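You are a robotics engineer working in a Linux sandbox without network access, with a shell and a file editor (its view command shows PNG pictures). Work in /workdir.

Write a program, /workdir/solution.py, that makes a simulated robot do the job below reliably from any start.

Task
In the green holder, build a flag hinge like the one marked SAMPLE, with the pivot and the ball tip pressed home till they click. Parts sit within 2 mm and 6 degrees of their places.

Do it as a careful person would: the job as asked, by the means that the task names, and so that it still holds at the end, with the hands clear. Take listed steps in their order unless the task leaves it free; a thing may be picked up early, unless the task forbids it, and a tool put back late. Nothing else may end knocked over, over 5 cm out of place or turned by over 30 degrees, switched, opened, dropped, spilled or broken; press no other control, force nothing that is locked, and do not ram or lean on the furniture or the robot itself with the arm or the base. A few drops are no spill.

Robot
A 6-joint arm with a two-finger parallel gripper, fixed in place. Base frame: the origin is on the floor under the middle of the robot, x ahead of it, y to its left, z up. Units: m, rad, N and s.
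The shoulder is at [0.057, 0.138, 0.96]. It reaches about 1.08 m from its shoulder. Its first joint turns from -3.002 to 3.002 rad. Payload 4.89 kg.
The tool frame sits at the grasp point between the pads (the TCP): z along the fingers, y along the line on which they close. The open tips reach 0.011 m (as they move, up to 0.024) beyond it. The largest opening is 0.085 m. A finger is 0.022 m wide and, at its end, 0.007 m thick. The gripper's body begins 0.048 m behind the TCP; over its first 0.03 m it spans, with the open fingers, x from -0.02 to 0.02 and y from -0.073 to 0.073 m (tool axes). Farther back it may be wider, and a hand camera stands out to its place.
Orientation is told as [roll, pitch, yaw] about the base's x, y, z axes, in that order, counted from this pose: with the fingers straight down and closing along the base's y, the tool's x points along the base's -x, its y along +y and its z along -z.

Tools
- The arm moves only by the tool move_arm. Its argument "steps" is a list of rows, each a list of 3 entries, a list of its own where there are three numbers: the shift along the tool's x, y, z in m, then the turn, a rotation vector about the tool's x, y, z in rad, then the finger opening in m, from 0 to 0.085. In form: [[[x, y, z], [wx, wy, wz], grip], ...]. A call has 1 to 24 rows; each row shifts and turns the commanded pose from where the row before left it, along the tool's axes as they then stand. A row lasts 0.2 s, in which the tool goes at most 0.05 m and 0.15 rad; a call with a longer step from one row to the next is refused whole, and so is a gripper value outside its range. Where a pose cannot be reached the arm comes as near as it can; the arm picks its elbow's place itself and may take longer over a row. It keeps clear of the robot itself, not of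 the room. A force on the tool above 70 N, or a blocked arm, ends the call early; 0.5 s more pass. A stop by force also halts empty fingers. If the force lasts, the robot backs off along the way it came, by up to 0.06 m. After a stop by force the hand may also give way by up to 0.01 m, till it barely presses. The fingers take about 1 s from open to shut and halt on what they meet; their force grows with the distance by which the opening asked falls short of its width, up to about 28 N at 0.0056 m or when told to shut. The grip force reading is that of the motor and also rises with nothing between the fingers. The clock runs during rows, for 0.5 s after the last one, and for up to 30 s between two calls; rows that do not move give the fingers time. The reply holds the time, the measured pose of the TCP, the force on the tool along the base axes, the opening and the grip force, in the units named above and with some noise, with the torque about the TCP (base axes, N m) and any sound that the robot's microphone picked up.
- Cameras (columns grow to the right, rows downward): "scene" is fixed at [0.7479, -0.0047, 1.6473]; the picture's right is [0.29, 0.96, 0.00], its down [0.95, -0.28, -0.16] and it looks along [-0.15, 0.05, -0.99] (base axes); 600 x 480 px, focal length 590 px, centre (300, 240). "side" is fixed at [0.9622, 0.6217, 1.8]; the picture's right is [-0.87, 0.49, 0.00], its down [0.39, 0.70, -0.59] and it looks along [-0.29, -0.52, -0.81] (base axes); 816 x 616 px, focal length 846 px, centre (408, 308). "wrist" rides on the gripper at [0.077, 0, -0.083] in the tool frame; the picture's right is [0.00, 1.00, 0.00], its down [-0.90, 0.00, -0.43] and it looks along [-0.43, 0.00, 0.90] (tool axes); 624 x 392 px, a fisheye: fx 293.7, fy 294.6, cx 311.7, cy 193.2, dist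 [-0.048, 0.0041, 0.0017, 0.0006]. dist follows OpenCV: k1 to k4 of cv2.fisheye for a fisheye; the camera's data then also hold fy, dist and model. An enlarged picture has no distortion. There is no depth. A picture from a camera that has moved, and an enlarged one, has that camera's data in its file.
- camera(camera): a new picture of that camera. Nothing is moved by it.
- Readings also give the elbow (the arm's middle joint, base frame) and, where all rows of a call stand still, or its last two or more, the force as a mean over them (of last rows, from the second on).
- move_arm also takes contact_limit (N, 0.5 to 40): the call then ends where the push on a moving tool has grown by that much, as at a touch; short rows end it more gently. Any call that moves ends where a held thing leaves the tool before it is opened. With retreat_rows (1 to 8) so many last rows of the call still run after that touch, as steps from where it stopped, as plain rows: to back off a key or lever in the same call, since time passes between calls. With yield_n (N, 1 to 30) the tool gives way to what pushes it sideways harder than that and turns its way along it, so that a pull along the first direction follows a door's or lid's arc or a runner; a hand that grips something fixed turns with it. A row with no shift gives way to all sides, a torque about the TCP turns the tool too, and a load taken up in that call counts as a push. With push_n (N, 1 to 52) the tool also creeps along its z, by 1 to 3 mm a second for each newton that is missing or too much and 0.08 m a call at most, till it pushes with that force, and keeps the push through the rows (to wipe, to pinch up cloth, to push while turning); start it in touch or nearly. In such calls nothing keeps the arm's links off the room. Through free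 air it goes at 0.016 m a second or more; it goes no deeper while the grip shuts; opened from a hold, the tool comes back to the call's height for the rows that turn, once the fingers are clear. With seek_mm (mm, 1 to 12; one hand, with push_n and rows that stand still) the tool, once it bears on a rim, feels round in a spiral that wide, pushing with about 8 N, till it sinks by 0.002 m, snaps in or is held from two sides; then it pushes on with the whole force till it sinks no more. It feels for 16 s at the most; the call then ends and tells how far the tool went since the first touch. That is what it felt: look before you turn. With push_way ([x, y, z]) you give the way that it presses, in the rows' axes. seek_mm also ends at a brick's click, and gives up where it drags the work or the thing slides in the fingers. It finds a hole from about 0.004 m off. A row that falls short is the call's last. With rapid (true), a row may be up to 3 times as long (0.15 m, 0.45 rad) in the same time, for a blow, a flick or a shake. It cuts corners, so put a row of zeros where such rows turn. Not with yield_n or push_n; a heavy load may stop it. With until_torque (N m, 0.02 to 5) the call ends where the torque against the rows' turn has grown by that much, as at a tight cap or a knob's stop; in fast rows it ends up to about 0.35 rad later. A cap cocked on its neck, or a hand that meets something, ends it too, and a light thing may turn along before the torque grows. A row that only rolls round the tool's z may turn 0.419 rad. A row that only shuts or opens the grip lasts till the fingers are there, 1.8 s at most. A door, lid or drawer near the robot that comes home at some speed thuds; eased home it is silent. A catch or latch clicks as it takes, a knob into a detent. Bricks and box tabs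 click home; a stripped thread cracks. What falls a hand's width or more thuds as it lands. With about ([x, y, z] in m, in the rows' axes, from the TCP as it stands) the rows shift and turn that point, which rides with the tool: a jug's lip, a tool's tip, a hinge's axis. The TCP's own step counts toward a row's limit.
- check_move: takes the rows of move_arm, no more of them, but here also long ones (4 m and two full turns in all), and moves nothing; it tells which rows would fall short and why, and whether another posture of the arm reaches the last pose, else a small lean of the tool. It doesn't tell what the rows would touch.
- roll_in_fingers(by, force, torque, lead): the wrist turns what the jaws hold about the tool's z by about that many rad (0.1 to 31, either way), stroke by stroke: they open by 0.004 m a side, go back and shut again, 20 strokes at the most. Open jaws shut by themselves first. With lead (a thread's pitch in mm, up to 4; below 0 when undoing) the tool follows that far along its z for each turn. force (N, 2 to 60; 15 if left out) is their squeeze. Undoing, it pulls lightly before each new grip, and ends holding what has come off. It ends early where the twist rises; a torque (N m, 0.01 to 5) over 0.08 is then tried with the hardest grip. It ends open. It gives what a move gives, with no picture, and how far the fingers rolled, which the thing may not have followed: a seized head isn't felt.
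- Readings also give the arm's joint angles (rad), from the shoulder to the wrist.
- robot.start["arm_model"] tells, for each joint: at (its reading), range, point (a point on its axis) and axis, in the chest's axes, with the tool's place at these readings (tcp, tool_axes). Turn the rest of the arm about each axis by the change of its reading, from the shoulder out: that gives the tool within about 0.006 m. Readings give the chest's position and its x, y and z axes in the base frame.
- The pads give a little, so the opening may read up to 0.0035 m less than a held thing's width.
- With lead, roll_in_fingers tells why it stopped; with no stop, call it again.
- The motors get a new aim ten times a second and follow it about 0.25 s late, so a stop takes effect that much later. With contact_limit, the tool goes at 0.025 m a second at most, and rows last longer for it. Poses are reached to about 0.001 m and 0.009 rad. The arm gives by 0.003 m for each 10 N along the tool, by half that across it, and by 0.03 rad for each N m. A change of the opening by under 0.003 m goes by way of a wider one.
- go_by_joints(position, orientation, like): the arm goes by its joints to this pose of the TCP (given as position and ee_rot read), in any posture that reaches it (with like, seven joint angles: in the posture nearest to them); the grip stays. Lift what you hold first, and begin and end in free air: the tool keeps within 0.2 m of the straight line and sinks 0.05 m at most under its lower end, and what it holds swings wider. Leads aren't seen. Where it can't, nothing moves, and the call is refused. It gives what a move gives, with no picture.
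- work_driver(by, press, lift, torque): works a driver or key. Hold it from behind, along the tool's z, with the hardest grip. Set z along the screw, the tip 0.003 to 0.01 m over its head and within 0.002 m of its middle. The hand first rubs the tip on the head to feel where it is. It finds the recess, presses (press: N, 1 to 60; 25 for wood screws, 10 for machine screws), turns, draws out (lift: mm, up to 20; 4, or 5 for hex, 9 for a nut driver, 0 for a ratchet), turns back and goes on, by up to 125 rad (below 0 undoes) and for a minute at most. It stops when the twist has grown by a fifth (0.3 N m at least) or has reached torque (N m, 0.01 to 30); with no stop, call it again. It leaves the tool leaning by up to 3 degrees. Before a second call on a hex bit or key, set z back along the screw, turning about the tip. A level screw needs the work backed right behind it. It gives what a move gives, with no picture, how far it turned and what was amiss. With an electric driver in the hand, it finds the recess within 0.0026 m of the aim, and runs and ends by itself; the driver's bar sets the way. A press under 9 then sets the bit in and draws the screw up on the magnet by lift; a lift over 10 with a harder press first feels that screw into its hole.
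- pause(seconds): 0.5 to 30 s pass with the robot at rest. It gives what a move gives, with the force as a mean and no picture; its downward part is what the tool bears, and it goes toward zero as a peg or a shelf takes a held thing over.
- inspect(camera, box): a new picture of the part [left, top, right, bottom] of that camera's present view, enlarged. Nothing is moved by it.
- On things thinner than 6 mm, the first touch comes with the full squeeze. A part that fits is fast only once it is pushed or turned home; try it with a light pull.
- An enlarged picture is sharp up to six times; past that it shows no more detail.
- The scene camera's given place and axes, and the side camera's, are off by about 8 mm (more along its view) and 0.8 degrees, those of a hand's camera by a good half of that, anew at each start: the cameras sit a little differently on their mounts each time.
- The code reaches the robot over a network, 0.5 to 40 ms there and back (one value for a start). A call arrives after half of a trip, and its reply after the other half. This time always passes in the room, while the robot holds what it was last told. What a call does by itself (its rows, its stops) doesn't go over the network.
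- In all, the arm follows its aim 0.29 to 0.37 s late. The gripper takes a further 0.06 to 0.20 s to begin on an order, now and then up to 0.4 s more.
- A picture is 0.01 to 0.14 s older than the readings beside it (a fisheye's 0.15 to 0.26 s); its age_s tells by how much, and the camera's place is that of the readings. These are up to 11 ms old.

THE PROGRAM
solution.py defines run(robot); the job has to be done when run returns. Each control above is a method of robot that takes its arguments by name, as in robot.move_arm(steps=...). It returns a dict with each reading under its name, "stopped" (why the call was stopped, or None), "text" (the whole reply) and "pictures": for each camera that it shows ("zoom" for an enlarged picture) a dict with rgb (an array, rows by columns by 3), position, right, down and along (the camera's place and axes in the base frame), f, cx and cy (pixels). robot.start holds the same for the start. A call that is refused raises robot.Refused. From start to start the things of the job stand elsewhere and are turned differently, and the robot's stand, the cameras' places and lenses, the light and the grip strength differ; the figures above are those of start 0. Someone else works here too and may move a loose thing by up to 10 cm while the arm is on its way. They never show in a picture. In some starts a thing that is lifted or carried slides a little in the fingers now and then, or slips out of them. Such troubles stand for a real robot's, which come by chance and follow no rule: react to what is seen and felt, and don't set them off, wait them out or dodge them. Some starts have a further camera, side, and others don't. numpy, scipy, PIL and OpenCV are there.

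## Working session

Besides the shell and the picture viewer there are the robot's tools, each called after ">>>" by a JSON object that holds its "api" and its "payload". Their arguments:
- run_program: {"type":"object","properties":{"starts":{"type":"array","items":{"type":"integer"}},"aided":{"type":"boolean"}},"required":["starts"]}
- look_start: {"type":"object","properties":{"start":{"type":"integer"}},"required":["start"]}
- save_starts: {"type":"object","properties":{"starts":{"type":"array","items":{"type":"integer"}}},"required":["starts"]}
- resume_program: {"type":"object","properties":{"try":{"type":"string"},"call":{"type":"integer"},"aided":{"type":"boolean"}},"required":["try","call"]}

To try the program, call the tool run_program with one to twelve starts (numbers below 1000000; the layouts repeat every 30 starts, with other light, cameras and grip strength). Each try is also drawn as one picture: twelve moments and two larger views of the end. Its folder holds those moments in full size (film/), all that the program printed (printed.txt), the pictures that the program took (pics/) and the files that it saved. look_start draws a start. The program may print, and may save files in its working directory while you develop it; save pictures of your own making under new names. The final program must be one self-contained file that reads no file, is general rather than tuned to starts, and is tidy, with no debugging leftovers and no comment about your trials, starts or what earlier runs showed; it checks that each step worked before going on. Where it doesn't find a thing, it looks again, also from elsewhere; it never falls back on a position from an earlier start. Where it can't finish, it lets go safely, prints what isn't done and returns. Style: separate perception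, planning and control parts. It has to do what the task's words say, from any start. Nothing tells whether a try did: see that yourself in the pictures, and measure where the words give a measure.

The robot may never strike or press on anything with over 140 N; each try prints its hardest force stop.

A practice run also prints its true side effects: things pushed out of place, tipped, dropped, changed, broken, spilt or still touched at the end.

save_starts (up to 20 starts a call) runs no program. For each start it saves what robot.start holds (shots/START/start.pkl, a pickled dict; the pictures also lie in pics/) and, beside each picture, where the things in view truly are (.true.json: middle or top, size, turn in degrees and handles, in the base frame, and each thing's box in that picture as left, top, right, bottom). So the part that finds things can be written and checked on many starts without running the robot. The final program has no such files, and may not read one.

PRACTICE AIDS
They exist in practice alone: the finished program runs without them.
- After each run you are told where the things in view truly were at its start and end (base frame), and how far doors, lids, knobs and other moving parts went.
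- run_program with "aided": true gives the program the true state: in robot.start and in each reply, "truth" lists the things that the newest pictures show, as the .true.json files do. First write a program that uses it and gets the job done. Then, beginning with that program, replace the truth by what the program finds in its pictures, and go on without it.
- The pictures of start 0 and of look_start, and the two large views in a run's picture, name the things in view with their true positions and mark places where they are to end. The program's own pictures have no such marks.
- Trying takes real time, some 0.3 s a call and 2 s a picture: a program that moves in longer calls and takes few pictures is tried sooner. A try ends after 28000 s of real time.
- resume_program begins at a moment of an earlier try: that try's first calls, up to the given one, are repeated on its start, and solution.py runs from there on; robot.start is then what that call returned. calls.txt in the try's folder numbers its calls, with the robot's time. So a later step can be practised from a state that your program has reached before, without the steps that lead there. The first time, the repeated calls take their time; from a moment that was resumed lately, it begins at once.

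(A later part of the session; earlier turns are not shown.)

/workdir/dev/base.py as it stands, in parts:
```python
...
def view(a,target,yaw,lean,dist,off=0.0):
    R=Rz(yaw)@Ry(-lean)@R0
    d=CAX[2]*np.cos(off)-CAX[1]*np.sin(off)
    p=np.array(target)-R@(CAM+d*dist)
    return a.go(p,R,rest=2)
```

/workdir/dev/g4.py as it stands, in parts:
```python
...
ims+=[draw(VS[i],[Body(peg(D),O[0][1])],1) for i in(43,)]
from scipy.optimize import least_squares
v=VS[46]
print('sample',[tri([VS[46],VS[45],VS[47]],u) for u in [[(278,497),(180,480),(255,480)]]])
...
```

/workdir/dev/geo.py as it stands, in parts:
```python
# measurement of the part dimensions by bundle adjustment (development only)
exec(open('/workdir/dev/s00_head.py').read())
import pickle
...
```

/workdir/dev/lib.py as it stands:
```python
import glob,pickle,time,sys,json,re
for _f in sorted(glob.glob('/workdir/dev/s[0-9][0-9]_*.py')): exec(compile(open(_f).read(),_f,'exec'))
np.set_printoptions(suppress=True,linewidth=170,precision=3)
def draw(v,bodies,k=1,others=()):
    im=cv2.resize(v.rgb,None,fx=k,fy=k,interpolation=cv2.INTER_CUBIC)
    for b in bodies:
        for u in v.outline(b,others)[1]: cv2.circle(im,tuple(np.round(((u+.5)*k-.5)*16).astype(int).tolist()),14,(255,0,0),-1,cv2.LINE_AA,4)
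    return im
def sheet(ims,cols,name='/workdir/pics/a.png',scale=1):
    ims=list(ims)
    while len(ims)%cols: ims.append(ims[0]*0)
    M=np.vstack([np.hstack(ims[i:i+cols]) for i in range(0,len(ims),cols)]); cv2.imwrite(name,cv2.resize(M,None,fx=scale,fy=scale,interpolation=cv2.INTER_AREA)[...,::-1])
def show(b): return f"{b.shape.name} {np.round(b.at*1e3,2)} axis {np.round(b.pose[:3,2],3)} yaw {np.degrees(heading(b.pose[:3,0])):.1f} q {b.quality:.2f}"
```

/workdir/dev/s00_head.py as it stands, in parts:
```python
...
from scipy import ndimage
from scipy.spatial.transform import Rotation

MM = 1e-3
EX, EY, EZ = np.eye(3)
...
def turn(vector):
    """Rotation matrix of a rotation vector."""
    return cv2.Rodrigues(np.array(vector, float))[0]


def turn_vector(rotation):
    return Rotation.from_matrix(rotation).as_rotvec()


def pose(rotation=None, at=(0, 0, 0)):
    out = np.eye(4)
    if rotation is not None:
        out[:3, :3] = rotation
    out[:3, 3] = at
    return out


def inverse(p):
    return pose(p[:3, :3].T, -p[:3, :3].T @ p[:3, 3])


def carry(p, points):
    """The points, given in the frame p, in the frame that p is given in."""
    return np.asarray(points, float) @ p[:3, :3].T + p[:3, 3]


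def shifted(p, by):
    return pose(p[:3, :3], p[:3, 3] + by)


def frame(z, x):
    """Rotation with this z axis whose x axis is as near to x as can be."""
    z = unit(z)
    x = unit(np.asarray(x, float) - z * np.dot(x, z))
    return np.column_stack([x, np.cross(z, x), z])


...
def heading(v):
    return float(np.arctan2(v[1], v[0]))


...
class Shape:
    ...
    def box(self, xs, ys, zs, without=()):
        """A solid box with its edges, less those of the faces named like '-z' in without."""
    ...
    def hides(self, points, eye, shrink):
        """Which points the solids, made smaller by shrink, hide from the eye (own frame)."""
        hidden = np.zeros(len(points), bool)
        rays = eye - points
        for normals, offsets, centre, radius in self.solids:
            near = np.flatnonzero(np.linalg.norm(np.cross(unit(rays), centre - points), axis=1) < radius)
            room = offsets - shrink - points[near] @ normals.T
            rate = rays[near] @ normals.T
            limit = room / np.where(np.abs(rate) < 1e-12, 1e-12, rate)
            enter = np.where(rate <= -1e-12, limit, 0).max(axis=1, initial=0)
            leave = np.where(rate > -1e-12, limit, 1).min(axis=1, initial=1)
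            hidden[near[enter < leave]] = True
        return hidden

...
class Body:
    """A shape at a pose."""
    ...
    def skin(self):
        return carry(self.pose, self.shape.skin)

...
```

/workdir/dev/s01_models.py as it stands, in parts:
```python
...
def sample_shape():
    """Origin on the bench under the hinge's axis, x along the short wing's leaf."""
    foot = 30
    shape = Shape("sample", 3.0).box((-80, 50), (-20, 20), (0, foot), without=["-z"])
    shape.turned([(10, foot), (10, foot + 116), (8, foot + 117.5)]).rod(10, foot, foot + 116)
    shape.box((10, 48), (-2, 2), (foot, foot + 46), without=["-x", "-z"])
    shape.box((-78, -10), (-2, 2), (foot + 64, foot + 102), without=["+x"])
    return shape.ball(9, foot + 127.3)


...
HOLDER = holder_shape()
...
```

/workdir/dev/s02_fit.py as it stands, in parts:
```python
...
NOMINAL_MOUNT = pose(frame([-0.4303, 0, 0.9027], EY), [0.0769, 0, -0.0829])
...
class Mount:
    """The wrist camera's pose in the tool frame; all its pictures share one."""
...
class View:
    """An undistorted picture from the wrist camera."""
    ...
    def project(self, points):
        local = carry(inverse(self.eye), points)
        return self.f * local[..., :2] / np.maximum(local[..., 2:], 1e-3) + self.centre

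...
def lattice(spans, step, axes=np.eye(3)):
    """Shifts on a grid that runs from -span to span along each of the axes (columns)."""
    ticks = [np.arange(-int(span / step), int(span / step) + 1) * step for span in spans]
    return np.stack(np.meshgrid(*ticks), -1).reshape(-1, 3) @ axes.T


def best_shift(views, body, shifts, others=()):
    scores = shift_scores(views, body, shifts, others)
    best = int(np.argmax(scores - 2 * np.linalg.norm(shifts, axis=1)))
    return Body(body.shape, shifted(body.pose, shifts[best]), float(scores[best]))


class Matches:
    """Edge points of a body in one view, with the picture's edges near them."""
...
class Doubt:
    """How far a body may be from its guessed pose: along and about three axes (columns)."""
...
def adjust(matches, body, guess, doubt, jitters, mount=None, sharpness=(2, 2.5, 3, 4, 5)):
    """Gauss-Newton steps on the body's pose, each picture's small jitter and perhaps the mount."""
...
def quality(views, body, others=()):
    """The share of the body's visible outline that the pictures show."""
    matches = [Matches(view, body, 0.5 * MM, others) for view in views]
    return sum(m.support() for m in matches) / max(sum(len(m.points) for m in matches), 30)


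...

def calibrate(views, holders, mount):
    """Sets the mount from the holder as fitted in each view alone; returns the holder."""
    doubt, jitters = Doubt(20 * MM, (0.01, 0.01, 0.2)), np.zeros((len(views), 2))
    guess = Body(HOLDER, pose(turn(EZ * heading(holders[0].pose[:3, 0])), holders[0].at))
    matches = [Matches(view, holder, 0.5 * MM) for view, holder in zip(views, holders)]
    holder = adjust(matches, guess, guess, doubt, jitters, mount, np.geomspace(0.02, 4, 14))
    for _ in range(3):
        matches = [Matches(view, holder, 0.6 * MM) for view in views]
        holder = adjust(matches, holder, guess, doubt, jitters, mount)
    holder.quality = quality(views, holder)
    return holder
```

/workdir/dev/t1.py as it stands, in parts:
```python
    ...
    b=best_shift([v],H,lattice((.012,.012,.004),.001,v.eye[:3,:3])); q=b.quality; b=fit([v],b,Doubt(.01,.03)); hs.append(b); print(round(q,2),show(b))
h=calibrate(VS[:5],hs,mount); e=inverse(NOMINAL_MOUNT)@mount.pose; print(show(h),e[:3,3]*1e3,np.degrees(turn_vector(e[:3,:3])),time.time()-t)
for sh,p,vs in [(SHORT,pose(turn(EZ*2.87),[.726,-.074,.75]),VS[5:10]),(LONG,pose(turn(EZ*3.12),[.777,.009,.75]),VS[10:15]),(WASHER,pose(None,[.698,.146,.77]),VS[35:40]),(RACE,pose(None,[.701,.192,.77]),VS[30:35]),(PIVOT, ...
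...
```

```bash
cd /workdir/dev; python - <<'E'
s=open('s02_fit.py').read()
i=s.index('def calibrate(')
s=s[:i]+'''def calibrate(views, holders, mount):
    """Sets the mount from the holder as fitted in each view alone; returns the holder."""
    guess = Body(HOLDER, pose(turn(EZ * heading(holders[0].pose[:3, 0])), holders[0].at))
    points = HOLDER.skin[::40]
    pixels = [view.project(carry(holder.pose, points)) for view, holder in zip(views, holders)]

    def misses(x):
        mount.pose = NOMINAL_MOUNT @ pose(turn(x[3:6]), x[:3])
        world = carry(shifted(guess.pose @ pose(turn(EZ * x[9])), x[6:9]), points)
        return np.concatenate([(view.project(world) - seen).ravel() for view, seen in zip(views, pixels)]
                              + [x[:3] / (4 * MM), x[3:6] / 0.008])

    x = least_squares(misses, np.zeros(10), x_scale=MM, loss="soft_l1", f_scale=2).x
    misses(x)
    holder = Body(HOLDER, shifted(guess.pose @ pose(turn(EZ * x[9])), x[6:9]))
    doubt, jitters = Doubt(20 * MM, (0.002, 0.002, 0.2)), np.zeros((len(views), 2))
    for reach in (1.2, 0.8, 0.6, 0.5):
        matches = [Matches(view, holder, reach * MM) for view in views]
        holder = adjust(matches, holder, guess, doubt, jitters, mount)
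    holder.quality = quality(views, holder)
    return holder
'''
open('s02_fit.py','w').write(s)
s=open('s00_head.py').read()
s=s.replace("from scipy.spatial.transform","from scipy.optimize import least_squares\nfrom scipy.spatial.transform")
open('s00_head.py','w').write(s)
s=open('s01_models.py').read()
s=s.replace("box((-80, 50), (-20, 20)","box((-80, 57), (-20, 20)")
open('s01_models.py','w').write(s)
E
python t1.py
```

```text
0.78 holder [858.65  80.41 757.81] axis [-0.001 -0.01   1.   ] yaw -90.0 q 0.78
0.75 holder [862.94  80.97 758.07] axis [0.003 0.005 1.   ] yaw -90.0 q 0.79
0.83 holder [862.2   85.54 753.86] axis [0.001 0.008 1.   ] yaw -89.8 q 0.77
0.85 holder [864.57  86.03 758.7 ] axis [-0.005  0.01   1.   ] yaw -90.1 q 0.81
0.71 holder [860.38  89.6  757.03] axis [-0.011 -0.003  1.   ] yaw -90.0 q 0.76
holder [858.68  80.49 756.22] axis [-0.005 -0.001  1.   ] yaw -90.0 q 0.30 [-2.331 -0.31   1.559] [0.173 0.623 0.263] 2.294905662536621
short wing [725.52 -74.78 751.48] axis [ 0.    -0.003  1.   ] yaw 164.8 q 0.23 0.3 [0.12, 0.26, 0.19, 0.28, 0.28]
     short wing [724.66 -75.12 752.48] axis [ 0.    -0.003  1.   ] yaw 164.3 q 0.25
     short wing [727.65 -76.77 748.94] axis [-0.002  0.004  1.   ] yaw 164.0 q 0.49
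     short wing [726.5  -75.41 750.88] axis [-0.006  0.016  1.   ] yaw 164.4 q 0.38
long wing [778.42  10.72 751.96] axis [-0.03  -0.017  0.999] yaw 179.3 q 0.31 0.28 [0.1, 0.06, 0.5, 0.74, 0.27]
     long wing [777.43   7.21 752.52] axis [-0.033  0.072  0.997] yaw 179.8 q 0.20
     long wing [781.33   9.94 750.59] axis [-0.065 -0.004  0.998] yaw 179.3 q 0.71
     long wing [779.84  10.33 751.68] axis [-0.065 -0.006  0.998] yaw 179.3 q 0.37
washer [697.12 146.64 770.98] axis [0.037 0.054 0.998] yaw 5.0 q 0.34 0.22 [0.54, 0.38, 0.14, 0.31, 0.3]
     washer [697.02 146.59 771.09] axis [0.036 0.035 0.999] yaw -6.3 q 0.47
     washer [698.26 146.18 770.27] axis [-0.102 -0.032  0.994] yaw -0.0 q 0.27
     washer [697.63 147.5  771.75] axis [-0.104 -0.062  0.993] yaw -0.2 q 0.53
ball race [700.3  193.6  770.31] axis [ 0.013 -0.105  0.994] yaw 0.1 q 0.30 0.21 [0.07, 0.43, 0.15, 0.34, 0.48]
     ball race [699.87 192.89 770.28] axis [ 0.12  -0.036  0.992] yaw 0.2 q 0.32
     ball race [703.58 192.91 766.2 ] axis [ 0.001 -0.001  1.   ] yaw 3.2 q 0.65
     ball race [699.46 191.61 770.08] axis [0.021 0.097 0.995] yaw -0.3 q 0.27
pivot [750.08 205.83 759.37] axis [ 0.001 -0.003  1.   ] yaw 6.1 q 0.29 0.23 [0.22, 0.39, 0.17, 0.46, 0.17]
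     pivot [750.88 204.08 760.98] axis [-0.002  0.003  1.   ] yaw 12.8 q 0.42
     pivot [755.77 205.43 758.85] axis [-0.055  0.002  0.998] yaw 1.1 q 0.41
     pivot [751.13 205.62 760.69] axis [ 0.003 -0.002  1.   ] yaw 8.1 q 0.37
ball tip [749.71 159.15 761.76] axis [ 0.003 -0.033  0.999] yaw -3.5 q 0.33 0.19 [0.32, 0.33, 0.32, 0.35]
     ball tip [748.24 160.04 763.42] axis [-0.027 -0.049  0.998] yaw 9.0 q 0.49
     ball tip [749.2  155.84 761.99] axis [0.091 0.171 0.981] yaw -4.6 q 0.58
     ball tip [748.19 155.94 758.17] axis [0.052 0.112 0.992] yaw -0.4 q 0.36
sample [985.49 -37.59 748.91] axis [-0.002 -0.006  1.   ] yaw -89.1 q 0.39
```

```bash
cd /workdir/dev; cat > t1b.py <<'E'
exec(open('/workdir/dev/lib.py').read())
L=pickle.load(open('/workdir/runs/004_start0/geo0.pkl','rb')); mount=Mount()
VS=[View(z,pose(frame(z['along'],z['right'])@NOMINAL_MOUNT[:3,:3].T,z['p0']),z['w'],mount) for z in L[:5]]
H=Body(HOLDER,pose(turn(EZ*-1.56),[.862,.083,.758])); hs=[]
for v,z in zip(VS,L):
    b=best_shift([v],H,lattice((.012,.012,.004),.001,v.eye[:3,:3])); b=fit([v],b,Doubt(.01,.03)); hs.append(b); print(show(b), v.eye[:3,3]-z['position'], v.eye[:3,2], z['p0'],z['e0'],z['cx'],z['cy'],z['f'])
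views=VS;holders=hs
guess = Body(HOLDER, pose(turn(EZ * heading(holders[0].pose[:3, 0])), holders[0].at))
points = HOLDER.skin[::40]
pixels = [view.project(carry(holder.pose, points)) for view, holder in zip(views, holders)]
def misses(x):
    mount.pose = NOMINAL_MOUNT @ pose(turn(x[3:6]), x[:3])
    world = carry(shifted(guess.pose @ pose(turn(EZ * x[9])), x[6:9]), points)
    return np.concatenate([(view.project(world) - seen).ravel() for view, seen in zip(views, pixels)]+ [x[:3] / (4 * MM), x[3:6] / 0.008])
for kw in ({},dict(x_scale=MM),dict(x_scale=MM, loss="soft_l1", f_scale=2)):
    r=least_squares(misses,np.zeros(10),**kw); print(r.x*1e3,r.cost,r.nfev,r.status,np.std(r.fun))
print(pickle.load(open('mount0.pkl','rb')))
E
python t1b.py; cat geo.py | head -40
```

```text
holder [858.65  80.41 757.81] axis [-0.001 -0.01   1.   ] yaw -90.0 q 0.78 [-0.     0.001 -0.002] [-0.251 -0.35  -0.902] [0.8403, 0.0693, 0.8806] [0.003, 0.0, -2.203] 314.6 312.7 981.3
holder [862.94  80.97 758.07] axis [0.003 0.005 1.   ] yaw -90.0 q 0.79 [-0.     0.001 -0.001] [ 0.233 -0.597 -0.767] [0.8131, 0.0976, 0.8721] [0.002, -0.251, -1.201] 314.6 312.7 981.3
holder [862.2   85.54 753.86] axis [0.001 0.008 1.   ] yaw -89.8 q 0.77 [-0.     0.001 -0.001] [ 0.035 -0.017 -0.999] [0.8609, 0.0565, 0.8752] [-0.015, 0.41, -0.054] 322.0 316.4 967.8
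holder [864.57  86.03 758.7 ] axis [-0.005  0.01   1.   ] yaw -90.1 q 0.81 [-0.     0.002 -0.001] [ 0.696 -0.039 -0.717] [0.776, 0.0602, 0.8652] [-0.01, -0.326, -0.042] 321.9 299.2 966.4
holder [860.38  89.6  757.03] axis [-0.011 -0.003  1.   ] yaw -90.0 q 0.76 [ 0.     0.001 -0.001] [ 0.158  0.398 -0.904] [0.8212, 0.0413, 0.8797] [-0.028, 0.003, 1.253] 318.2 318.2 977.0
[-2.481 -1.854 -5.245  1.493  4.853  8.567  1.386  4.124  3.001 -4.424] 196.6710900003768 6 2 1.29100607474148
[-2.481 -1.854 -5.245  1.493  4.853  8.567  1.386  4.124  3.001 -4.424] 196.67108999905267 9 2 1.2910060748109244
[ -1.889  -2.151  -5.073   0.005   2.113  13.507   1.522   3.967   3.111 -10.066] 160.82448637126413 13 2 1.3049485652498733
(array([[-0.003, -0.905, -0.425,  0.08 ],
       [ 1.   , -0.008,  0.009, -0.003],
       [-0.011, -0.425,  0.905, -0.084],
       [ 0.   ,  0.   ,  0.   ,  1.   ]]), np.float64(1.0000002922535))
# measurement of the part dimensions by bundle adjustment (development only)
exec(open('/workdir/dev/s00_head.py').read())
import pickle
np.set_printoptions(suppress=True,linewidth=160,precision=3)
CAX=frame([-0.4303,0,0.9027],[0,1,0])
MOUNT0=pose(CAX,[0.0769,0,-0.0829])
class V:
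    def __init__(s,z,bias):
        s.rgb=z['rgb']; s.f,s.cx,s.cy=z['f'],z['cx'],z['cy']; s.name=z.get('name')
        R=frame(z['along'],z['right']); s.tool=pose(R,z['position']-bias)@inverse(MOUNT0)
        s.img=cv2.GaussianBlur(s.rgb.astype(np.float32),(0,0),0.9); s.set(MOUNT0)
    def set(s,m): s.cam=s.tool@m
    def proj(s,X):
        c=carry(inverse(s.cam),X); return s.f*c[...,:2]/c[...,2:]+[s.cx,s.cy]
def tri(views,uvs):
    A=np.zeros((3,3));b=np.zeros(3)
    for v,u in zip(views,uvs):
        d=unit(v.cam[:3,:3]@[(u[0]-v.cx)/v.f,(u[1]-v.cy)/v.f,1]); M=np.eye(3)-np.outer(d,d); A+=M; b+=M@v.cam[:3,3]
    return np.linalg.solve(A,b)
def samples(v,body):
    eye=carry(inverse(body.pose),v.cam[:3,3]); P,T=body.shape.outline(eye)
    ok=~body.shape.hides(P,eye,1.1*MM); return P[ok],T[ok]
def measure(v,body,reach):
    P,T=samples(v,body); X=carry(body.pose,P); u=v.proj(X); t=unit(v.proj(X+1e-4*T@body.pose[:3,:3].T)-u); n=np.c_[-t[:,1],t[:,0]]
    ok=(u>reach+4).all(1)&(u<624-reach-4).all(1); P,u,t,n=P[ok],u[ok],t[ok],n[ok]
    if not len(P): return P,u,n,np.zeros(0),np.zeros(0)
    s=np.arange(-reach-2,reach+3)
    pr=0
    for k in(-2,0,2):
        g=(u[:,None]+s[None,:,None]*n[:,None]+k*t[:,None]-OFF).astype(np.float32); pr=pr+cv2.remap(v.img,g[...,0],g[...,1],cv2.INTER_LINEAR)/3
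    G=np.linalg.norm(pr[:,2:]-pr[:,:-2],axis=2)/2/1.73; c=G[:,1:-1]; pk=(c>=G[:,:-2])&(c>G[:,2:])&(c>1.5)
    sc=np.where(pk,np.minimum(c,15)**.5*np.exp(-(s[2:-2]/(.7*reach))**2),0); i=sc.argmax(1); r=np.arange(len(i))
    a,b,d=G[r,i],G[r,i+1],G[r,i+2]; off=s[2:-2][i]+0.5*(a-d)/np.minimum(a-2*b+d,-1e-6); ok=sc[r,i]>0
    return P[ok],(u+off[:,None]*n)[ok],n[ok],b[ok],off[ok]
OFF=0.5
def draw(v,bodies,k=2):
    im=cv2.resize(v.rgb,None,fx=k,fy=k,interpolation=cv2.INTER_CUBIC)
    for b in bodies:
        for u in v.proj(carry(b.pose,samples(v,b)[0])):
            if abs(u).max()<3000: cv2.circle(im,tuple(np.round(((u-OFF+.5)*k-.5)*16).astype(int).tolist()),18,(255,0,0),-1,cv2.LINE_AA,4)
```

```bash
cd /workdir/dev; cat >> t1b.py <<'E'
for kw in ({},dict(x_scale=MM, loss="soft_l1", f_scale=2)):
  x=least_squares(misses,np.zeros(10),**kw).x; misses(x)
  holder = Body(HOLDER, shifted(guess.pose @ pose(turn(EZ * x[9])), x[6:9]))
  doubt, jitters = Doubt(20 * MM, (0.002, 0.002, 0.2)), np.zeros((len(views), 2))
  def rep(): 
    e=inverse(NOMINAL_MOUNT)@mount.pose; print(show(holder),e[:3,3]*1e3,np.degrees(turn_vector(e[:3,:3])),[round(quality([v],holder),2) for v in views],jitters.ravel()*1e3)
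  rep()
  for reach in (1.2, 0.8, 0.6, 0.5):
    matches = [Matches(view, holder, reach * MM) for view in views]
    holder = adjust(matches, holder, guess, doubt, jitters, mount); rep()
E
python t1b.py | tail -10; grep -n "def calibrate" -A8 s02_fit.py | head -30
```

```text
holder [860.03  84.53 760.82] axis [0. 0. 1.] yaw -90.3 q 0.00 [-2.481 -1.854 -5.245] [0.086 0.278 0.491] [0.0, 0.0, 0.0, 0.0, 0.0] [0. 0. 0. 0. 0. 0. 0. 0. 0. 0.]
holder [858.65  80.41 757.81] axis [0. 0. 1.] yaw -90.0 q 0.00 [-0.  0.  0.] [-0.  0. -0.] [0.68, 0.17, 0.1, 0.12, 0.14] [0. 0. 0. 0. 0. 0. 0. 0. 0. 0.]
holder [858.6   80.47 756.99] axis [-0.003 -0.001  1.   ] yaw -89.9 q 0.00 [-2.355  0.342  0.754] [0.203 0.622 0.136] [0.75, 0.29, 0.15, 0.1, 0.15] [ 0.058 -0.069 -0.121 -0.056  0.004  0.007  0.087  0.242 -0.06  -0.142]
holder [858.52  80.62 756.44] axis [-0.004  0.     1.   ] yaw -89.6 q 0.00 [-3.04  -0.432  1.295] [ 0.091  0.812 -0.043] [0.74, 0.32, 0.19, 0.09, 0.17] [ 0.086 -0.133 -0.137 -0.041 -0.024  0.01   0.056  0.241 -0.005 -0.102]
holder [858.68  80.49 756.22] axis [-0.005 -0.001  1.   ] yaw -90.0 q 0.00 [-2.331 -0.31   1.559] [0.173 0.623 0.263] [0.75, 0.33, 0.24, 0.09, 0.17] [ 0.084 -0.182 -0.159 -0.037 -0.02   0.048  0.076  0.236  0.005 -0.1  ]
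holder [860.17  84.37 760.92] axis [0. 0. 1.] yaw -90.6 q 0.00 [-1.889 -2.151 -5.073] [0.    0.121 0.774] [0.0, 0.0, 0.0, 0.0, 0.0] [0. 0. 0. 0. 0. 0. 0. 0. 0. 0.]
holder [858.65  80.41 757.81] axis [0. 0. 1.] yaw -90.0 q 0.00 [0. 0. 0.] [-0. -0. -0.] [0.68, 0.17, 0.1, 0.12, 0.14] [0. 0. 0. 0. 0. 0. 0. 0. 0. 0.]
holder [858.6   80.47 756.99] axis [-0.003 -0.001  1.   ] yaw -89.9 q 0.00 [-2.355  0.342  0.754] [0.203 0.622 0.136] [0.75, 0.29, 0.15, 0.1, 0.15] [ 0.058 -0.069 -0.121 -0.056  0.004  0.007  0.087  0.242 -0.06  -0.142]
holder [858.52  80.62 756.44] axis [-0.004  0.     1.   ] yaw -89.6 q 0.00 [-3.04  -0.432  1.295] [ 0.091  0.812 -0.043] [0.74, 0.32, 0.19, 0.09, 0.17] [ 0.086 -0.133 -0.137 -0.041 -0.024  0.01   0.056  0.241 -0.005 -0.102]
holder [858.68  80.49 756.22] axis [-0.005 -0.001  1.   ] yaw -90.0 q 0.00 [-2.331 -0.31   1.559] [0.173 0.623 0.263] [0.75, 0.33, 0.24, 0.09, 0.17] [ 0.084 -0.182 -0.159 -0.037 -0.02   0.048  0.076  0.236  0.005 -0.1  ]
255:def calibrate(views, holders, mount):
256-    """Sets the mount from the holder as fitted in each view alone; returns the holder."""
257-    guess = Body(HOLDER, pose(turn(EZ * heading(holders[0].pose[:3, 0])), holders[0].at))
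258-    points = HOLDER.skin[::40]
259-    pixels = [view.project(carry(holder.pose, points)) for view, holder in zip(views, holders)]
260-
261-    def misses(x):
262-        mount.pose = NOMINAL_MOUNT @ pose(turn(x[3:6]), x[:3])
263-        world = carry(shifted(guess.pose @ pose(turn(EZ * x[9])), x[6:9]), points)
```

```bash
cd /workdir/dev; python - <<'E'
s=open('s00_head.py').read()
s=s.replace("""        for normals, offsets, centre, radius in self.solids:
            near = np.flatnonzero""","""        for normals, offsets, centre, radius in self.solids:
            if (normals @ eye - offsets).max() < 12 * MM:
                continue    # the camera's own housing
            near = np.flatnonzero""")
open('s00_head.py','w').write(s)
E
python t1.py
```

```text
0.78 holder [858.65  80.41 757.81] axis [-0.001 -0.01   1.   ] yaw -90.0 q 0.78
0.75 holder [862.94  80.97 758.07] axis [0.003 0.005 1.   ] yaw -90.0 q 0.79
0.83 holder [862.2   85.54 753.86] axis [0.001 0.008 1.   ] yaw -89.8 q 0.77
0.85 holder [864.57  86.03 758.7 ] axis [-0.005  0.01   1.   ] yaw -90.1 q 0.81
0.71 holder [860.38  89.6  757.03] axis [-0.011 -0.003  1.   ] yaw -90.0 q 0.76
holder [860.12  84.58 760.43] axis [-0.002  0.     1.   ] yaw -90.6 q 0.61 [-1.423 -1.699 -4.674] [0.179 0.015 0.684] 2.0735855102539062
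short wing [724.54 -72.93 752.27] axis [-0.003  0.001  1.   ] yaw 163.4 q 0.66 0.31 [0.74, 0.92, 0.45, 0.85, 0.26]
     short wing [724.59 -72.58 752.15] axis [-0.007 -0.003  1.   ] yaw 164.4 q 0.65
     short wing [725.26 -73.21 752.08] axis [0.001 0.002 1.   ] yaw 163.5 q 0.49
     short wing [724.52 -72.81 752.16] axis [-0.002  0.001  1.   ] yaw 163.6 q 0.77
long wing [778.58   8.24 752.63] axis [-0.059  0.002  0.998] yaw 178.6 q 0.66 0.27 [0.48, 0.87, 0.46, 0.93, 0.51]
     long wing [778.69   7.91 752.59] axis [-0.058  0.005  0.998] yaw 178.6 q 0.89
     long wing [779.89   8.25 751.84] axis [-0.057  0.005  0.998] yaw 178.7 q 0.87
     long wing [778.47   8.03 752.63] axis [-0.056  0.003  0.998] yaw 178.6 q 0.90
washer [698.23 145.98 772.53] axis [0.002 0.002 1.   ] yaw -2.2 q 0.67 0.22 [0.97, 0.39, 0.34, 0.95, 0.6]
     washer [698.18 146.33 772.09] axis [0.    0.001 1.   ] yaw 3.6 q 0.96
     washer [699.08 145.76 772.14] axis [0.011 0.009 1.   ] yaw 0.6 q 0.62
     washer [698.21 146.14 772.79] axis [ 0.002 -0.001  1.   ] yaw 3.7 q 0.96
ball race [700.52 191.91 772.47] axis [0.027 0.007 1.   ] yaw 2.2 q 0.66 0.22 [0.05, 0.89, 0.34, 0.93, 0.96]
     ball race [701.37 190.08 770.65] axis [-0.031  0.097  0.995] yaw 0.8 q 0.39
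     ball race [701.9  191.98 771.15] axis [ 0.011 -0.002  1.   ] yaw -4.0 q 0.96
     ball race [701.92 191.96 771.02] axis [ 0.01  -0.002  1.   ] yaw 0.2 q 0.50
pivot [748.91 204.32 762.48] axis [ 0.002 -0.     1.   ] yaw -0.0 q 0.44 0.21 [0.41, 0.49, 0.3, 0.59, 0.32]
     pivot [749.09 204.22 762.38] axis [ 0.002 -0.002  1.   ] yaw -0.0 q 0.62
     pivot [751.4  204.09 760.46] axis [-0.012  0.002  1.   ] yaw -8.3 q 0.55
     pivot [748.76 204.11 762.49] axis [ 0.004 -0.     1.   ] yaw 0.0 q 0.55
ball tip [748.89 157.75 762.73] axis [-0.012 -0.004  1.   ] yaw 5.0 q 0.64 0.19 [0.84, 0.69, 0.41, 0.6]
     ball tip [748.81 157.68 762.24] axis [0.    0.008 1.   ] yaw -2.6 q 0.83
     ball tip [749.06 157.88 765.41] axis [0.015 0.031 0.999] yaw -5.4 q 0.76
     ball tip [748.55 157.26 763.39] axis [0.005 0.018 1.   ] yaw 5.8 q 0.87
sample [984.33 -39.22 747.86] axis [-0.    -0.009  1.   ] yaw -90.6 q 0.51
```

```bash
cd /workdir/dev; cat > t1b.py <<'E'
exec(open('/workdir/dev/lib.py').read())
L=pickle.load(open('/workdir/runs/004_start0/geo0.pkl','rb')); mount=Mount()
VS=[View(z,pose(frame(z['along'],z['right'])@NOMINAL_MOUNT[:3,:3].T,z['p0']),z['w'],mount) for z in L[:40]]
mount.pose=pickle.load(open('mount0.pkl','rb'))[0]
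e=inverse(NOMINAL_MOUNT)@mount.pose; print(e[:3,3]*1e3,np.degrees(turn_vector(e[:3,:3])))
H=Body(HOLDER,pose(turn(EZ*-1.5708),[.8599,.0847,.758]))
h=fit(VS[:5],H,Doubt(.01,.03)); print(show(h),[round(quality([v],h),2) for v in VS[:5]])
for v in VS[:5]: print(show(fit([v],h,Doubt(.01,.03))))
for sh,p,vs in [(SHORT,pose(turn(EZ*2.87),[.726,-.074,.75]),VS[5:10]),(LONG,pose(turn(EZ*3.12),[.777,.009,.75]),VS[10:15]),(WASHER,pose(None,[.698,.146,.77]),VS[35:40]),(RACE,pose(None,[.701,.192,.77]),VS[30:35]),(PIVOT,pose(None,[.749,.204,.76]),VS[20:25]),(TIP,pose(None,[.749,.158,.76]),VS[25:28]+VS[29:30])]:
    t=time.time(); b=fit(vs,Body(sh,p),Doubt(.005,.1)); print(show(b),round(time.time()-t,2),[round(quality([v],b),2) for v in vs])
holder=h
doubt, jitters = Doubt(20 * MM, (0.002, 0.002, 0.2)), np.zeros((5, 2))
for reach in (1.2, 0.8, 0.6, 0.5,.5,.5,.5):
    matches = [Matches(view, holder, reach * MM) for view in VS[:5]]
    holder = adjust(matches, holder, H, doubt, jitters, mount)
    e=inverse(NOMINAL_MOUNT)@mount.pose; print(show(holder),e[:3,3]*1e3,np.degrees(turn_vector(e[:3,:3])),[round(quality([v],holder),2) for v in VS[:5]],jitters.ravel()*1e3)
sheet([draw(v,[holder]) for v in VS[:5]],3)
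E
python t1b.py
```

```text
[-3.367 -2.597 -2.916] [0.326 0.502 0.436]
holder [860.08  84.63 758.04] axis [-0.003 -0.002  1.   ] yaw -90.1 q 0.64 [0.66, 0.79, 0.28, 0.74, 0.7]
holder [860.44  84.97 759.1 ] axis [-0.013 -0.008  1.   ] yaw -90.2 q 0.78
holder [859.92  84.99 758.39] axis [-0.006 -0.004  1.   ] yaw -90.0 q 0.79
holder [858.37  84.19 756.78] axis [ 0.006 -0.001  1.   ] yaw -90.2 q 0.77
holder [859.68  84.85 758.3 ] axis [ 0.    -0.002  1.   ] yaw -90.1 q 0.81
holder [860.26  84.56 757.63] axis [ 0.001 -0.001  1.   ] yaw -90.2 q 0.76
short wing [724.57 -73.11 749.96] axis [-0.    -0.001  1.   ] yaw 163.9 q 0.90 0.26 [0.91, 0.9, 0.88, 0.9, 0.92]
long wing [778.7    8.24 750.3 ] axis [-0.06   0.001  0.998] yaw 179.0 q 0.82 0.25 [0.63, 0.86, 0.94, 0.96, 0.8]
washer [698.19 145.71 770.09] axis [0.005 0.001 1.   ] yaw -9.1 q 0.94 0.21 [0.95, 0.94, 0.96, 0.95, 0.92]
ball race [700.51 191.64 770.11] axis [ 0.026 -0.003  1.   ] yaw 0.2 q 0.77 0.2 [0.07, 0.95, 0.98, 0.92, 0.97]
pivot [749.16 204.2  760.11] axis [-0.    -0.002  1.   ] yaw 0.3 q 0.57 0.22 [0.64, 0.61, 0.49, 0.59, 0.46]
ball tip [748.83 157.68 760.04] axis [-0.006 -0.003  1.   ] yaw -4.2 q 0.86 0.18 [0.88, 0.85, 0.85, 0.86]
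holder [860.36  84.35 758.37] axis [-0.002 -0.001  1.   ] yaw -90.6 q 0.00 [-1.644 -2.552 -3.27 ] [0.255 0.057 0.769] [0.73, 0.79, 0.37, 0.76, 0.75] [ 0.091  0.024  0.035 -0.022 -0.214 -0.085  0.168  0.03  -0.118  0.07 ]
holder [860.37  84.32 758.28] axis [-0.003 -0.001  1.   ] yaw -90.7 q 0.00 [-1.45  -2.745 -3.076] [0.22  0.011 0.831] [0.74, 0.79, 0.36, 0.78, 0.74] [ 0.118  0.018  0.039 -0.001 -0.227 -0.114  0.146  0.076 -0.149  0.056]
holder [860.42  84.3  758.28] axis [-0.003 -0.001  1.   ] yaw -90.8 q 0.00 [-1.179 -2.887 -2.957] [ 0.187 -0.055  0.909] [0.74, 0.79, 0.36, 0.8, 0.73] [ 0.122  0.027  0.024  0.013 -0.208 -0.102  0.124  0.077 -0.145  0.032]
holder [860.44  84.29 758.32] axis [-0.003 -0.001  1.   ] yaw -90.9 q 0.00 [-1.062 -2.912 -2.943] [ 0.176 -0.083  0.942] [0.74, 0.79, 0.36, 0.8, 0.74] [ 0.116  0.029  0.017  0.014 -0.195 -0.083  0.115  0.062 -0.135  0.024]
holder [860.45  84.29 758.34] axis [-0.003 -0.001  1.   ] yaw -90.9 q 0.00 [-1.009 -2.914 -2.944] [ 0.173 -0.096  0.958] [0.74, 0.79, 0.36, 0.8, 0.74] [ 0.114  0.03   0.016  0.016 -0.192 -0.079  0.111  0.056 -0.132  0.024]
holder [860.45  84.29 758.35] axis [-0.003 -0.001  1.   ] yaw -90.9 q 0.00 [-1.022 -2.909 -2.948] [ 0.174 -0.092  0.952] [0.74, 0.79, 0.36, 0.8, 0.74] [ 0.113  0.032  0.015  0.015 -0.191 -0.078  0.11   0.054 -0.129  0.024]
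holder [860.45  84.29 758.35] axis [-0.003 -0.001  1.   ] yaw -90.9 q 0.00 [-1.028 -2.908 -2.948] [ 0.174 -0.091  0.952] [0.74, 0.79, 0.36, 0.8, 0.74] [ 0.114  0.032  0.015  0.016 -0.191 -0.078  0.11   0.054 -0.129  0.024]
```

View /workdir/pics/a.png

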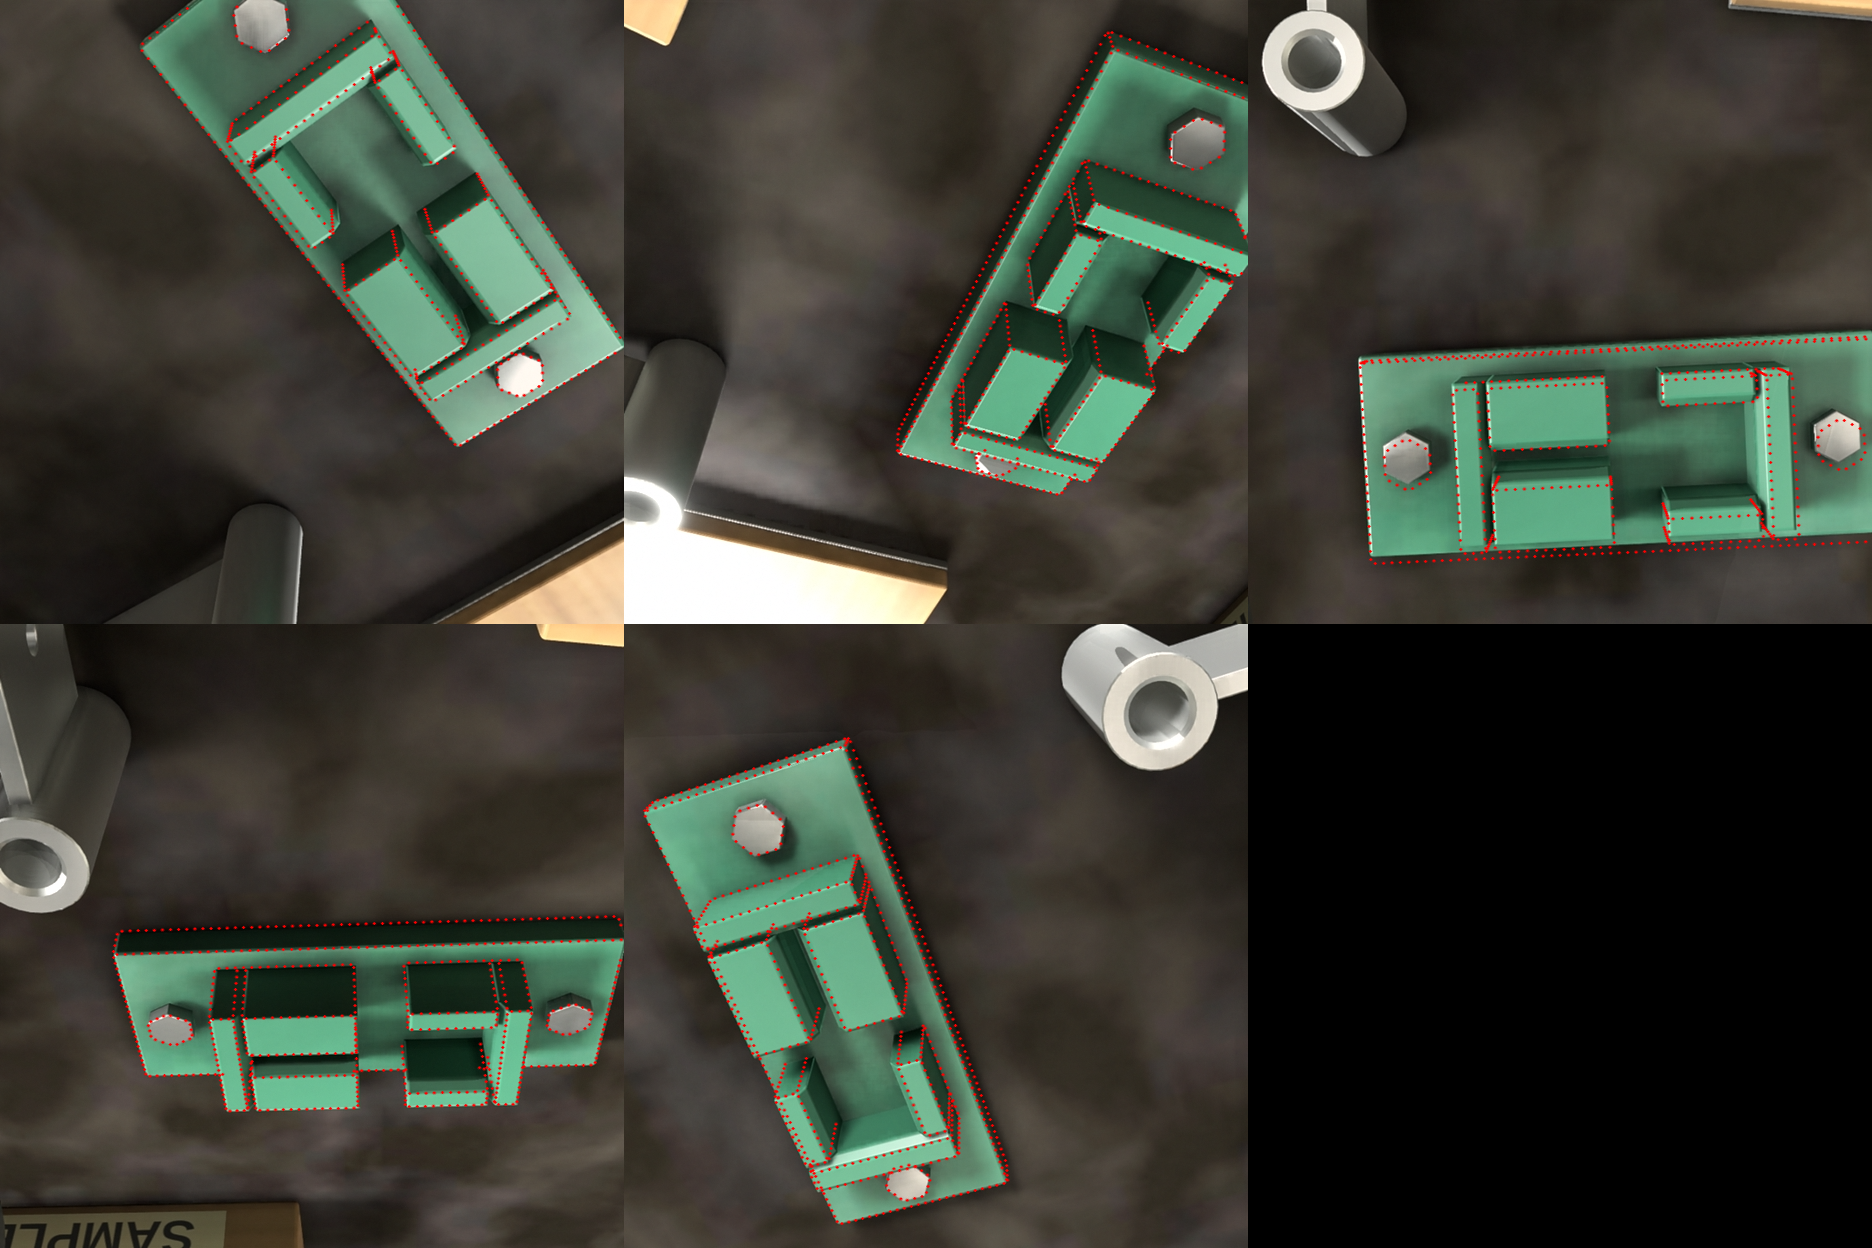

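```bash
cd /workdir/dev; cat > t1c.py <<'E'
exec(open('/workdir/dev/lib.py').read())
L=pickle.load(open('/workdir/runs/004_start0/geo0.pkl','rb')); mount=Mount()
print({k:v for k,v in L[2].items() if k!='rgb'})
for i,z in enumerate(L[:40]):
    tool=pose(frame(z['along'],z['right'])@NOMINAL_MOUNT[:3,:3].T,z['p0'])
    R=Rotation.from_euler('xyz',z['e0']).as_matrix()@np.diag([-1,1,-1.])
    print(i,((tool@NOMINAL_MOUNT)[:3,3]-z['position'])*1e3, turn_vector(R@tool[:3,:3].T)*1e3,z.get('age_s'))
E
python t1c.py; head -20 ../runs/004_start0/calls.txt | cut -c1-300
```

```text
{'position': array([0.824, 0.059, 0.983]), 'right': array([ 0.048,  0.999, -0.015]), 'down': array([ 0.998, -0.047,  0.035]), 'along': array([ 0.035, -0.017, -0.999]), 'f': 967.8, 'cx': 322.0, 'cy': 316.4, 'age_s': 0.21, 'p': None, 'e': None, 'p0': [0.8609, 0.0565, 0.8752], 'e0': [-0.015, 0.41, -0.054], 'w': 0.0855, 'name': 'holder', 'box': [np.float64(221.7178844969165), np.float64(104.0953732339393), np.float64(397.71851969760604), np.float64(280.09600843462886)]}
0 [-0.451  1.214 -1.648] [ 1.024  0.367 -1.002] 0.192
1 [-0.194  1.227 -1.432] [0.387 0.012 0.291] 0.203
2 [-0.031  1.207 -1.354] [ 1.406  0.625 -0.204] 0.21
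3 [-0.021  1.6   -1.382] [ 1.001  0.794 -0.559] 0.204
4 [ 0.154  1.253 -1.363] [ 0.646  0.293 -0.483] 0.202
5 [-0.384  1.442 -1.317] [ 0.662 -0.721  0.061] 0.221
6 [-0.258  1.247 -1.239] [ 1.09  -0.662 -0.549] 0.21
7 [-0.283  1.07  -1.588] [ 0.937  0.21  -0.356] 0.206
8 [-0.132  1.159 -1.118] [ 1.002  0.27  -0.732] 0.194
9 [-0.122  1.369 -1.133] [1.27  0.433 0.311] 0.195
10 [-0.119  1.299 -1.557] [1.538 0.264 0.132] 0.214
11 [-0.035  1.22  -1.506] [-1.02  -0.078 -1.508] 0.215
12 [-0.094  1.438 -1.413] [ 1.178  0.712 -0.946] 0.203
13 [-0.384  0.904 -1.524] [ 0.616 -0.807 -0.658] 0.223
14 [-0.677  1.223 -0.909] [-0.112  0.19   0.131] 0.191
15 [-0.042  1.23  -1.023] [-0.751 -1.202  0.462] 0.21
16 [-0.124  1.047 -1.386] [-0.419  0.858  0.643] 0.208
17 [-0.278  1.381 -1.399] [0.09  0.439 0.255] 0.218
18 [-0.104  1.114 -1.624] [ 0.919  0.484 -0.501] 0.216
19 [-0.246  1.321 -1.466] [ 0.038 -0.564 -0.159] 0.214
20 [-0.12   1.267 -1.459] [ 0.093 -0.347 -1.07 ] 0.199
21 [-0.351  1.407 -1.425] [ 0.175 -0.062 -0.592] 0.206
22 [-0.13   1.315 -1.546] [ 0.654 -0.268  0.33 ] 0.218
23 [-0.018  1.302 -1.271] [-0.072  0.687  0.001] 0.204
24 [-0.529  1.037 -1.144] [ 0.446 -0.793  1.032] 0.202
25 [-0.09   1.332 -1.367] [ 0.324 -0.213  1.204] 0.221
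26 [-0.576  1.117 -1.379] [ 1.12  -0.325 -0.028] 0.209
27 [-0.393  1.464 -1.532] [ 0.074 -0.568 -0.167] 0.206
28 [-0.076  1.219 -1.416] [ 1.014  0.184 -0.784] 0.194
29 [-0.365  1.162 -1.559] [ 0.343  0.354 -0.667] 0.215
30 [-0.162  1.4   -1.534] [-0.266  0.132 -0.487] 0.2
31 [-0.219  1.116 -1.335] [ 0.342 -0.21   0.087] 0.221
32 [-0.248  1.118 -1.552] [ 0.903 -0.084 -0.073] 0.219
33 [ 0.111  1.509 -1.463] [-0.912 -0.386 -1.099] 0.206
34 [-0.187  0.898 -1.479] [-0.436  0.142 -0.931] 0.194
35 [ 0.049  1.304 -1.093] [ 1.213 -0.619  0.13 ] 0.212
36 [-0.228  1.321 -1.632] [ 0.732 -0.722 -0.596] 0.201
37 [-0.237  1.092 -1.073] [-0.435 -0.116 -0.044] 0.221
38 [-0.392  1.138 -1.419] [ 0.45  -1.139  0.923] 0.219
39 [-0.158  1.448 -1.177] [ 0.304 -0.566  0.018] 0.196
1 0.1 s inspect
2 2.1 s move_arm
3 6.3 s move_arm
4 6.3 s inspect
5 9.0 s move_arm
6 9.0 s inspect
7 11.7 s move_arm
8 11.7 s inspect
9 14.1 s move_arm
10 14.1 s inspect
11 17.1 s move_arm
12 17.1 s inspect
13 19.0 s move_arm
14 19.0 s inspect
15 22.0 s move_arm
16 22.0 s inspect
17 24.3 s move_arm
18 24.3 s inspect
19 27.3 s move_arm
20 27.3 s inspect
```

```bash
cd /workdir/dev; sed -i 's/, x_scale=MM, loss="soft_l1", f_scale=2).x/).x/' s02_fit.py; sed -i 's/h=calibrate(VS\[:5\],hs,mount)/h=calibrate([VS[i] for i in (0,1,3,4)],[hs[i] for i in (0,1,3,4)],mount)/' t1.py; python t1.py
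```

```text
0.78 holder [858.65  80.41 757.81] axis [-0.001 -0.01   1.   ] yaw -90.0 q 0.78
0.75 holder [862.94  80.97 758.07] axis [0.003 0.005 1.   ] yaw -90.0 q 0.79
0.83 holder [862.2   85.54 753.86] axis [0.001 0.008 1.   ] yaw -89.8 q 0.77
0.85 holder [864.57  86.03 758.7 ] axis [-0.005  0.01   1.   ] yaw -90.1 q 0.81
0.71 holder [860.38  89.6  757.03] axis [-0.011 -0.003  1.   ] yaw -90.0 q 0.76
holder [860.5   84.3  757.53] axis [-0.003 -0.001  1.   ] yaw -90.8 q 0.77 [-1.146 -3.344 -2.237] [ 0.181 -0.068  0.923] 2.3608756065368652
short wing [724.53 -73.16 749.32] axis [-0.002 -0.001  1.   ] yaw 163.2 q 0.71 0.24 [0.82, 0.78, 0.77, 0.76, 0.43]
     short wing [724.49 -73.03 749.51] axis [-0.005 -0.002  1.   ] yaw 163.2 q 0.88
     short wing [724.63 -73.42 749.38] axis [-0.005  0.005  1.   ] yaw 163.4 q 0.81
     short wing [724.55 -73.27 749.25] axis [-0.003  0.     1.   ] yaw 163.3 q 0.77
long wing [778.73   8.08 749.6 ] axis [-0.06   0.002  0.998] yaw 178.4 q 0.71 0.23 [0.91, 0.4, 0.68, 0.86, 0.7]
     long wing [778.86   7.81 749.71] axis [-0.059  0.005  0.998] yaw 178.3 q 0.85
     long wing [778.66   8.31 749.95] axis [-0.063  0.001  0.998] yaw 178.5 q 0.84
     long wing [778.85   7.97 749.66] axis [-0.057  0.002  0.998] yaw 178.4 q 0.95
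washer [698.27 145.83 769.67] axis [ 0.004 -0.001  1.   ] yaw -4.0 q 0.84 0.18 [0.94, 0.84, 0.89, 0.81, 0.72]
     washer [698.2  145.97 769.5 ] axis [ 0.001 -0.001  1.   ] yaw 2.9 q 0.93
     washer [698.16 146.02 770.21] axis [ 0.001 -0.009  1.   ] yaw -0.2 q 0.95
     washer [698.31 145.71 769.82] axis [ 0.002 -0.002  1.   ] yaw -4.0 q 0.94
ball race [700.56 191.7  769.76] axis [0.02  0.006 1.   ] yaw -0.2 q 0.69 0.19 [0.08, 0.84, 0.8, 0.92, 0.81]
     ball race [700.68 191.77 769.92] axis [ 0.045 -0.012  0.999] yaw -3.6 q 0.53
     ball race [700.38 191.9  770.05] axis [ 0.02  -0.002  1.   ] yaw -5.0 q 0.95
     ball race [700.4  191.76 770.09] axis [ 0.013 -0.005  1.   ] yaw -5.8 q 0.50
pivot [749.05 204.42 759.63] axis [ 0.002 -0.002  1.   ] yaw 1.0 q 0.53 0.25 [0.61, 0.61, 0.46, 0.6, 0.32]
     pivot [749.33 204.42 759.5 ] axis [ 0.001 -0.004  1.   ] yaw -0.0 q 0.63
     pivot [750.35 204.41 759.38] axis [-0.006 -0.     1.   ] yaw -1.0 q 0.57
     pivot [749.19 204.35 759.62] axis [ 0.002 -0.002  1.   ] yaw 0.0 q 0.62
ball tip [748.61 157.53 759.69] axis [0.    0.005 1.   ] yaw 5.7 q 0.79 0.16 [0.72, 0.87, 0.74, 0.84]
     ball tip [749.04 157.53 759.49] axis [-0.006 -0.     1.   ] yaw 3.9 q 0.89
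     ball tip [748.47 157.59 760.03] axis [0.004 0.017 1.   ] yaw 5.4 q 0.92
     ball tip [748.61 157.22 759.63] axis [0.005 0.018 1.   ] yaw 5.2 q 0.85
sample [982.46 -38.75 746.32] axis [ 0.015 -0.013  1.   ] yaw -89.5 q 0.49
```

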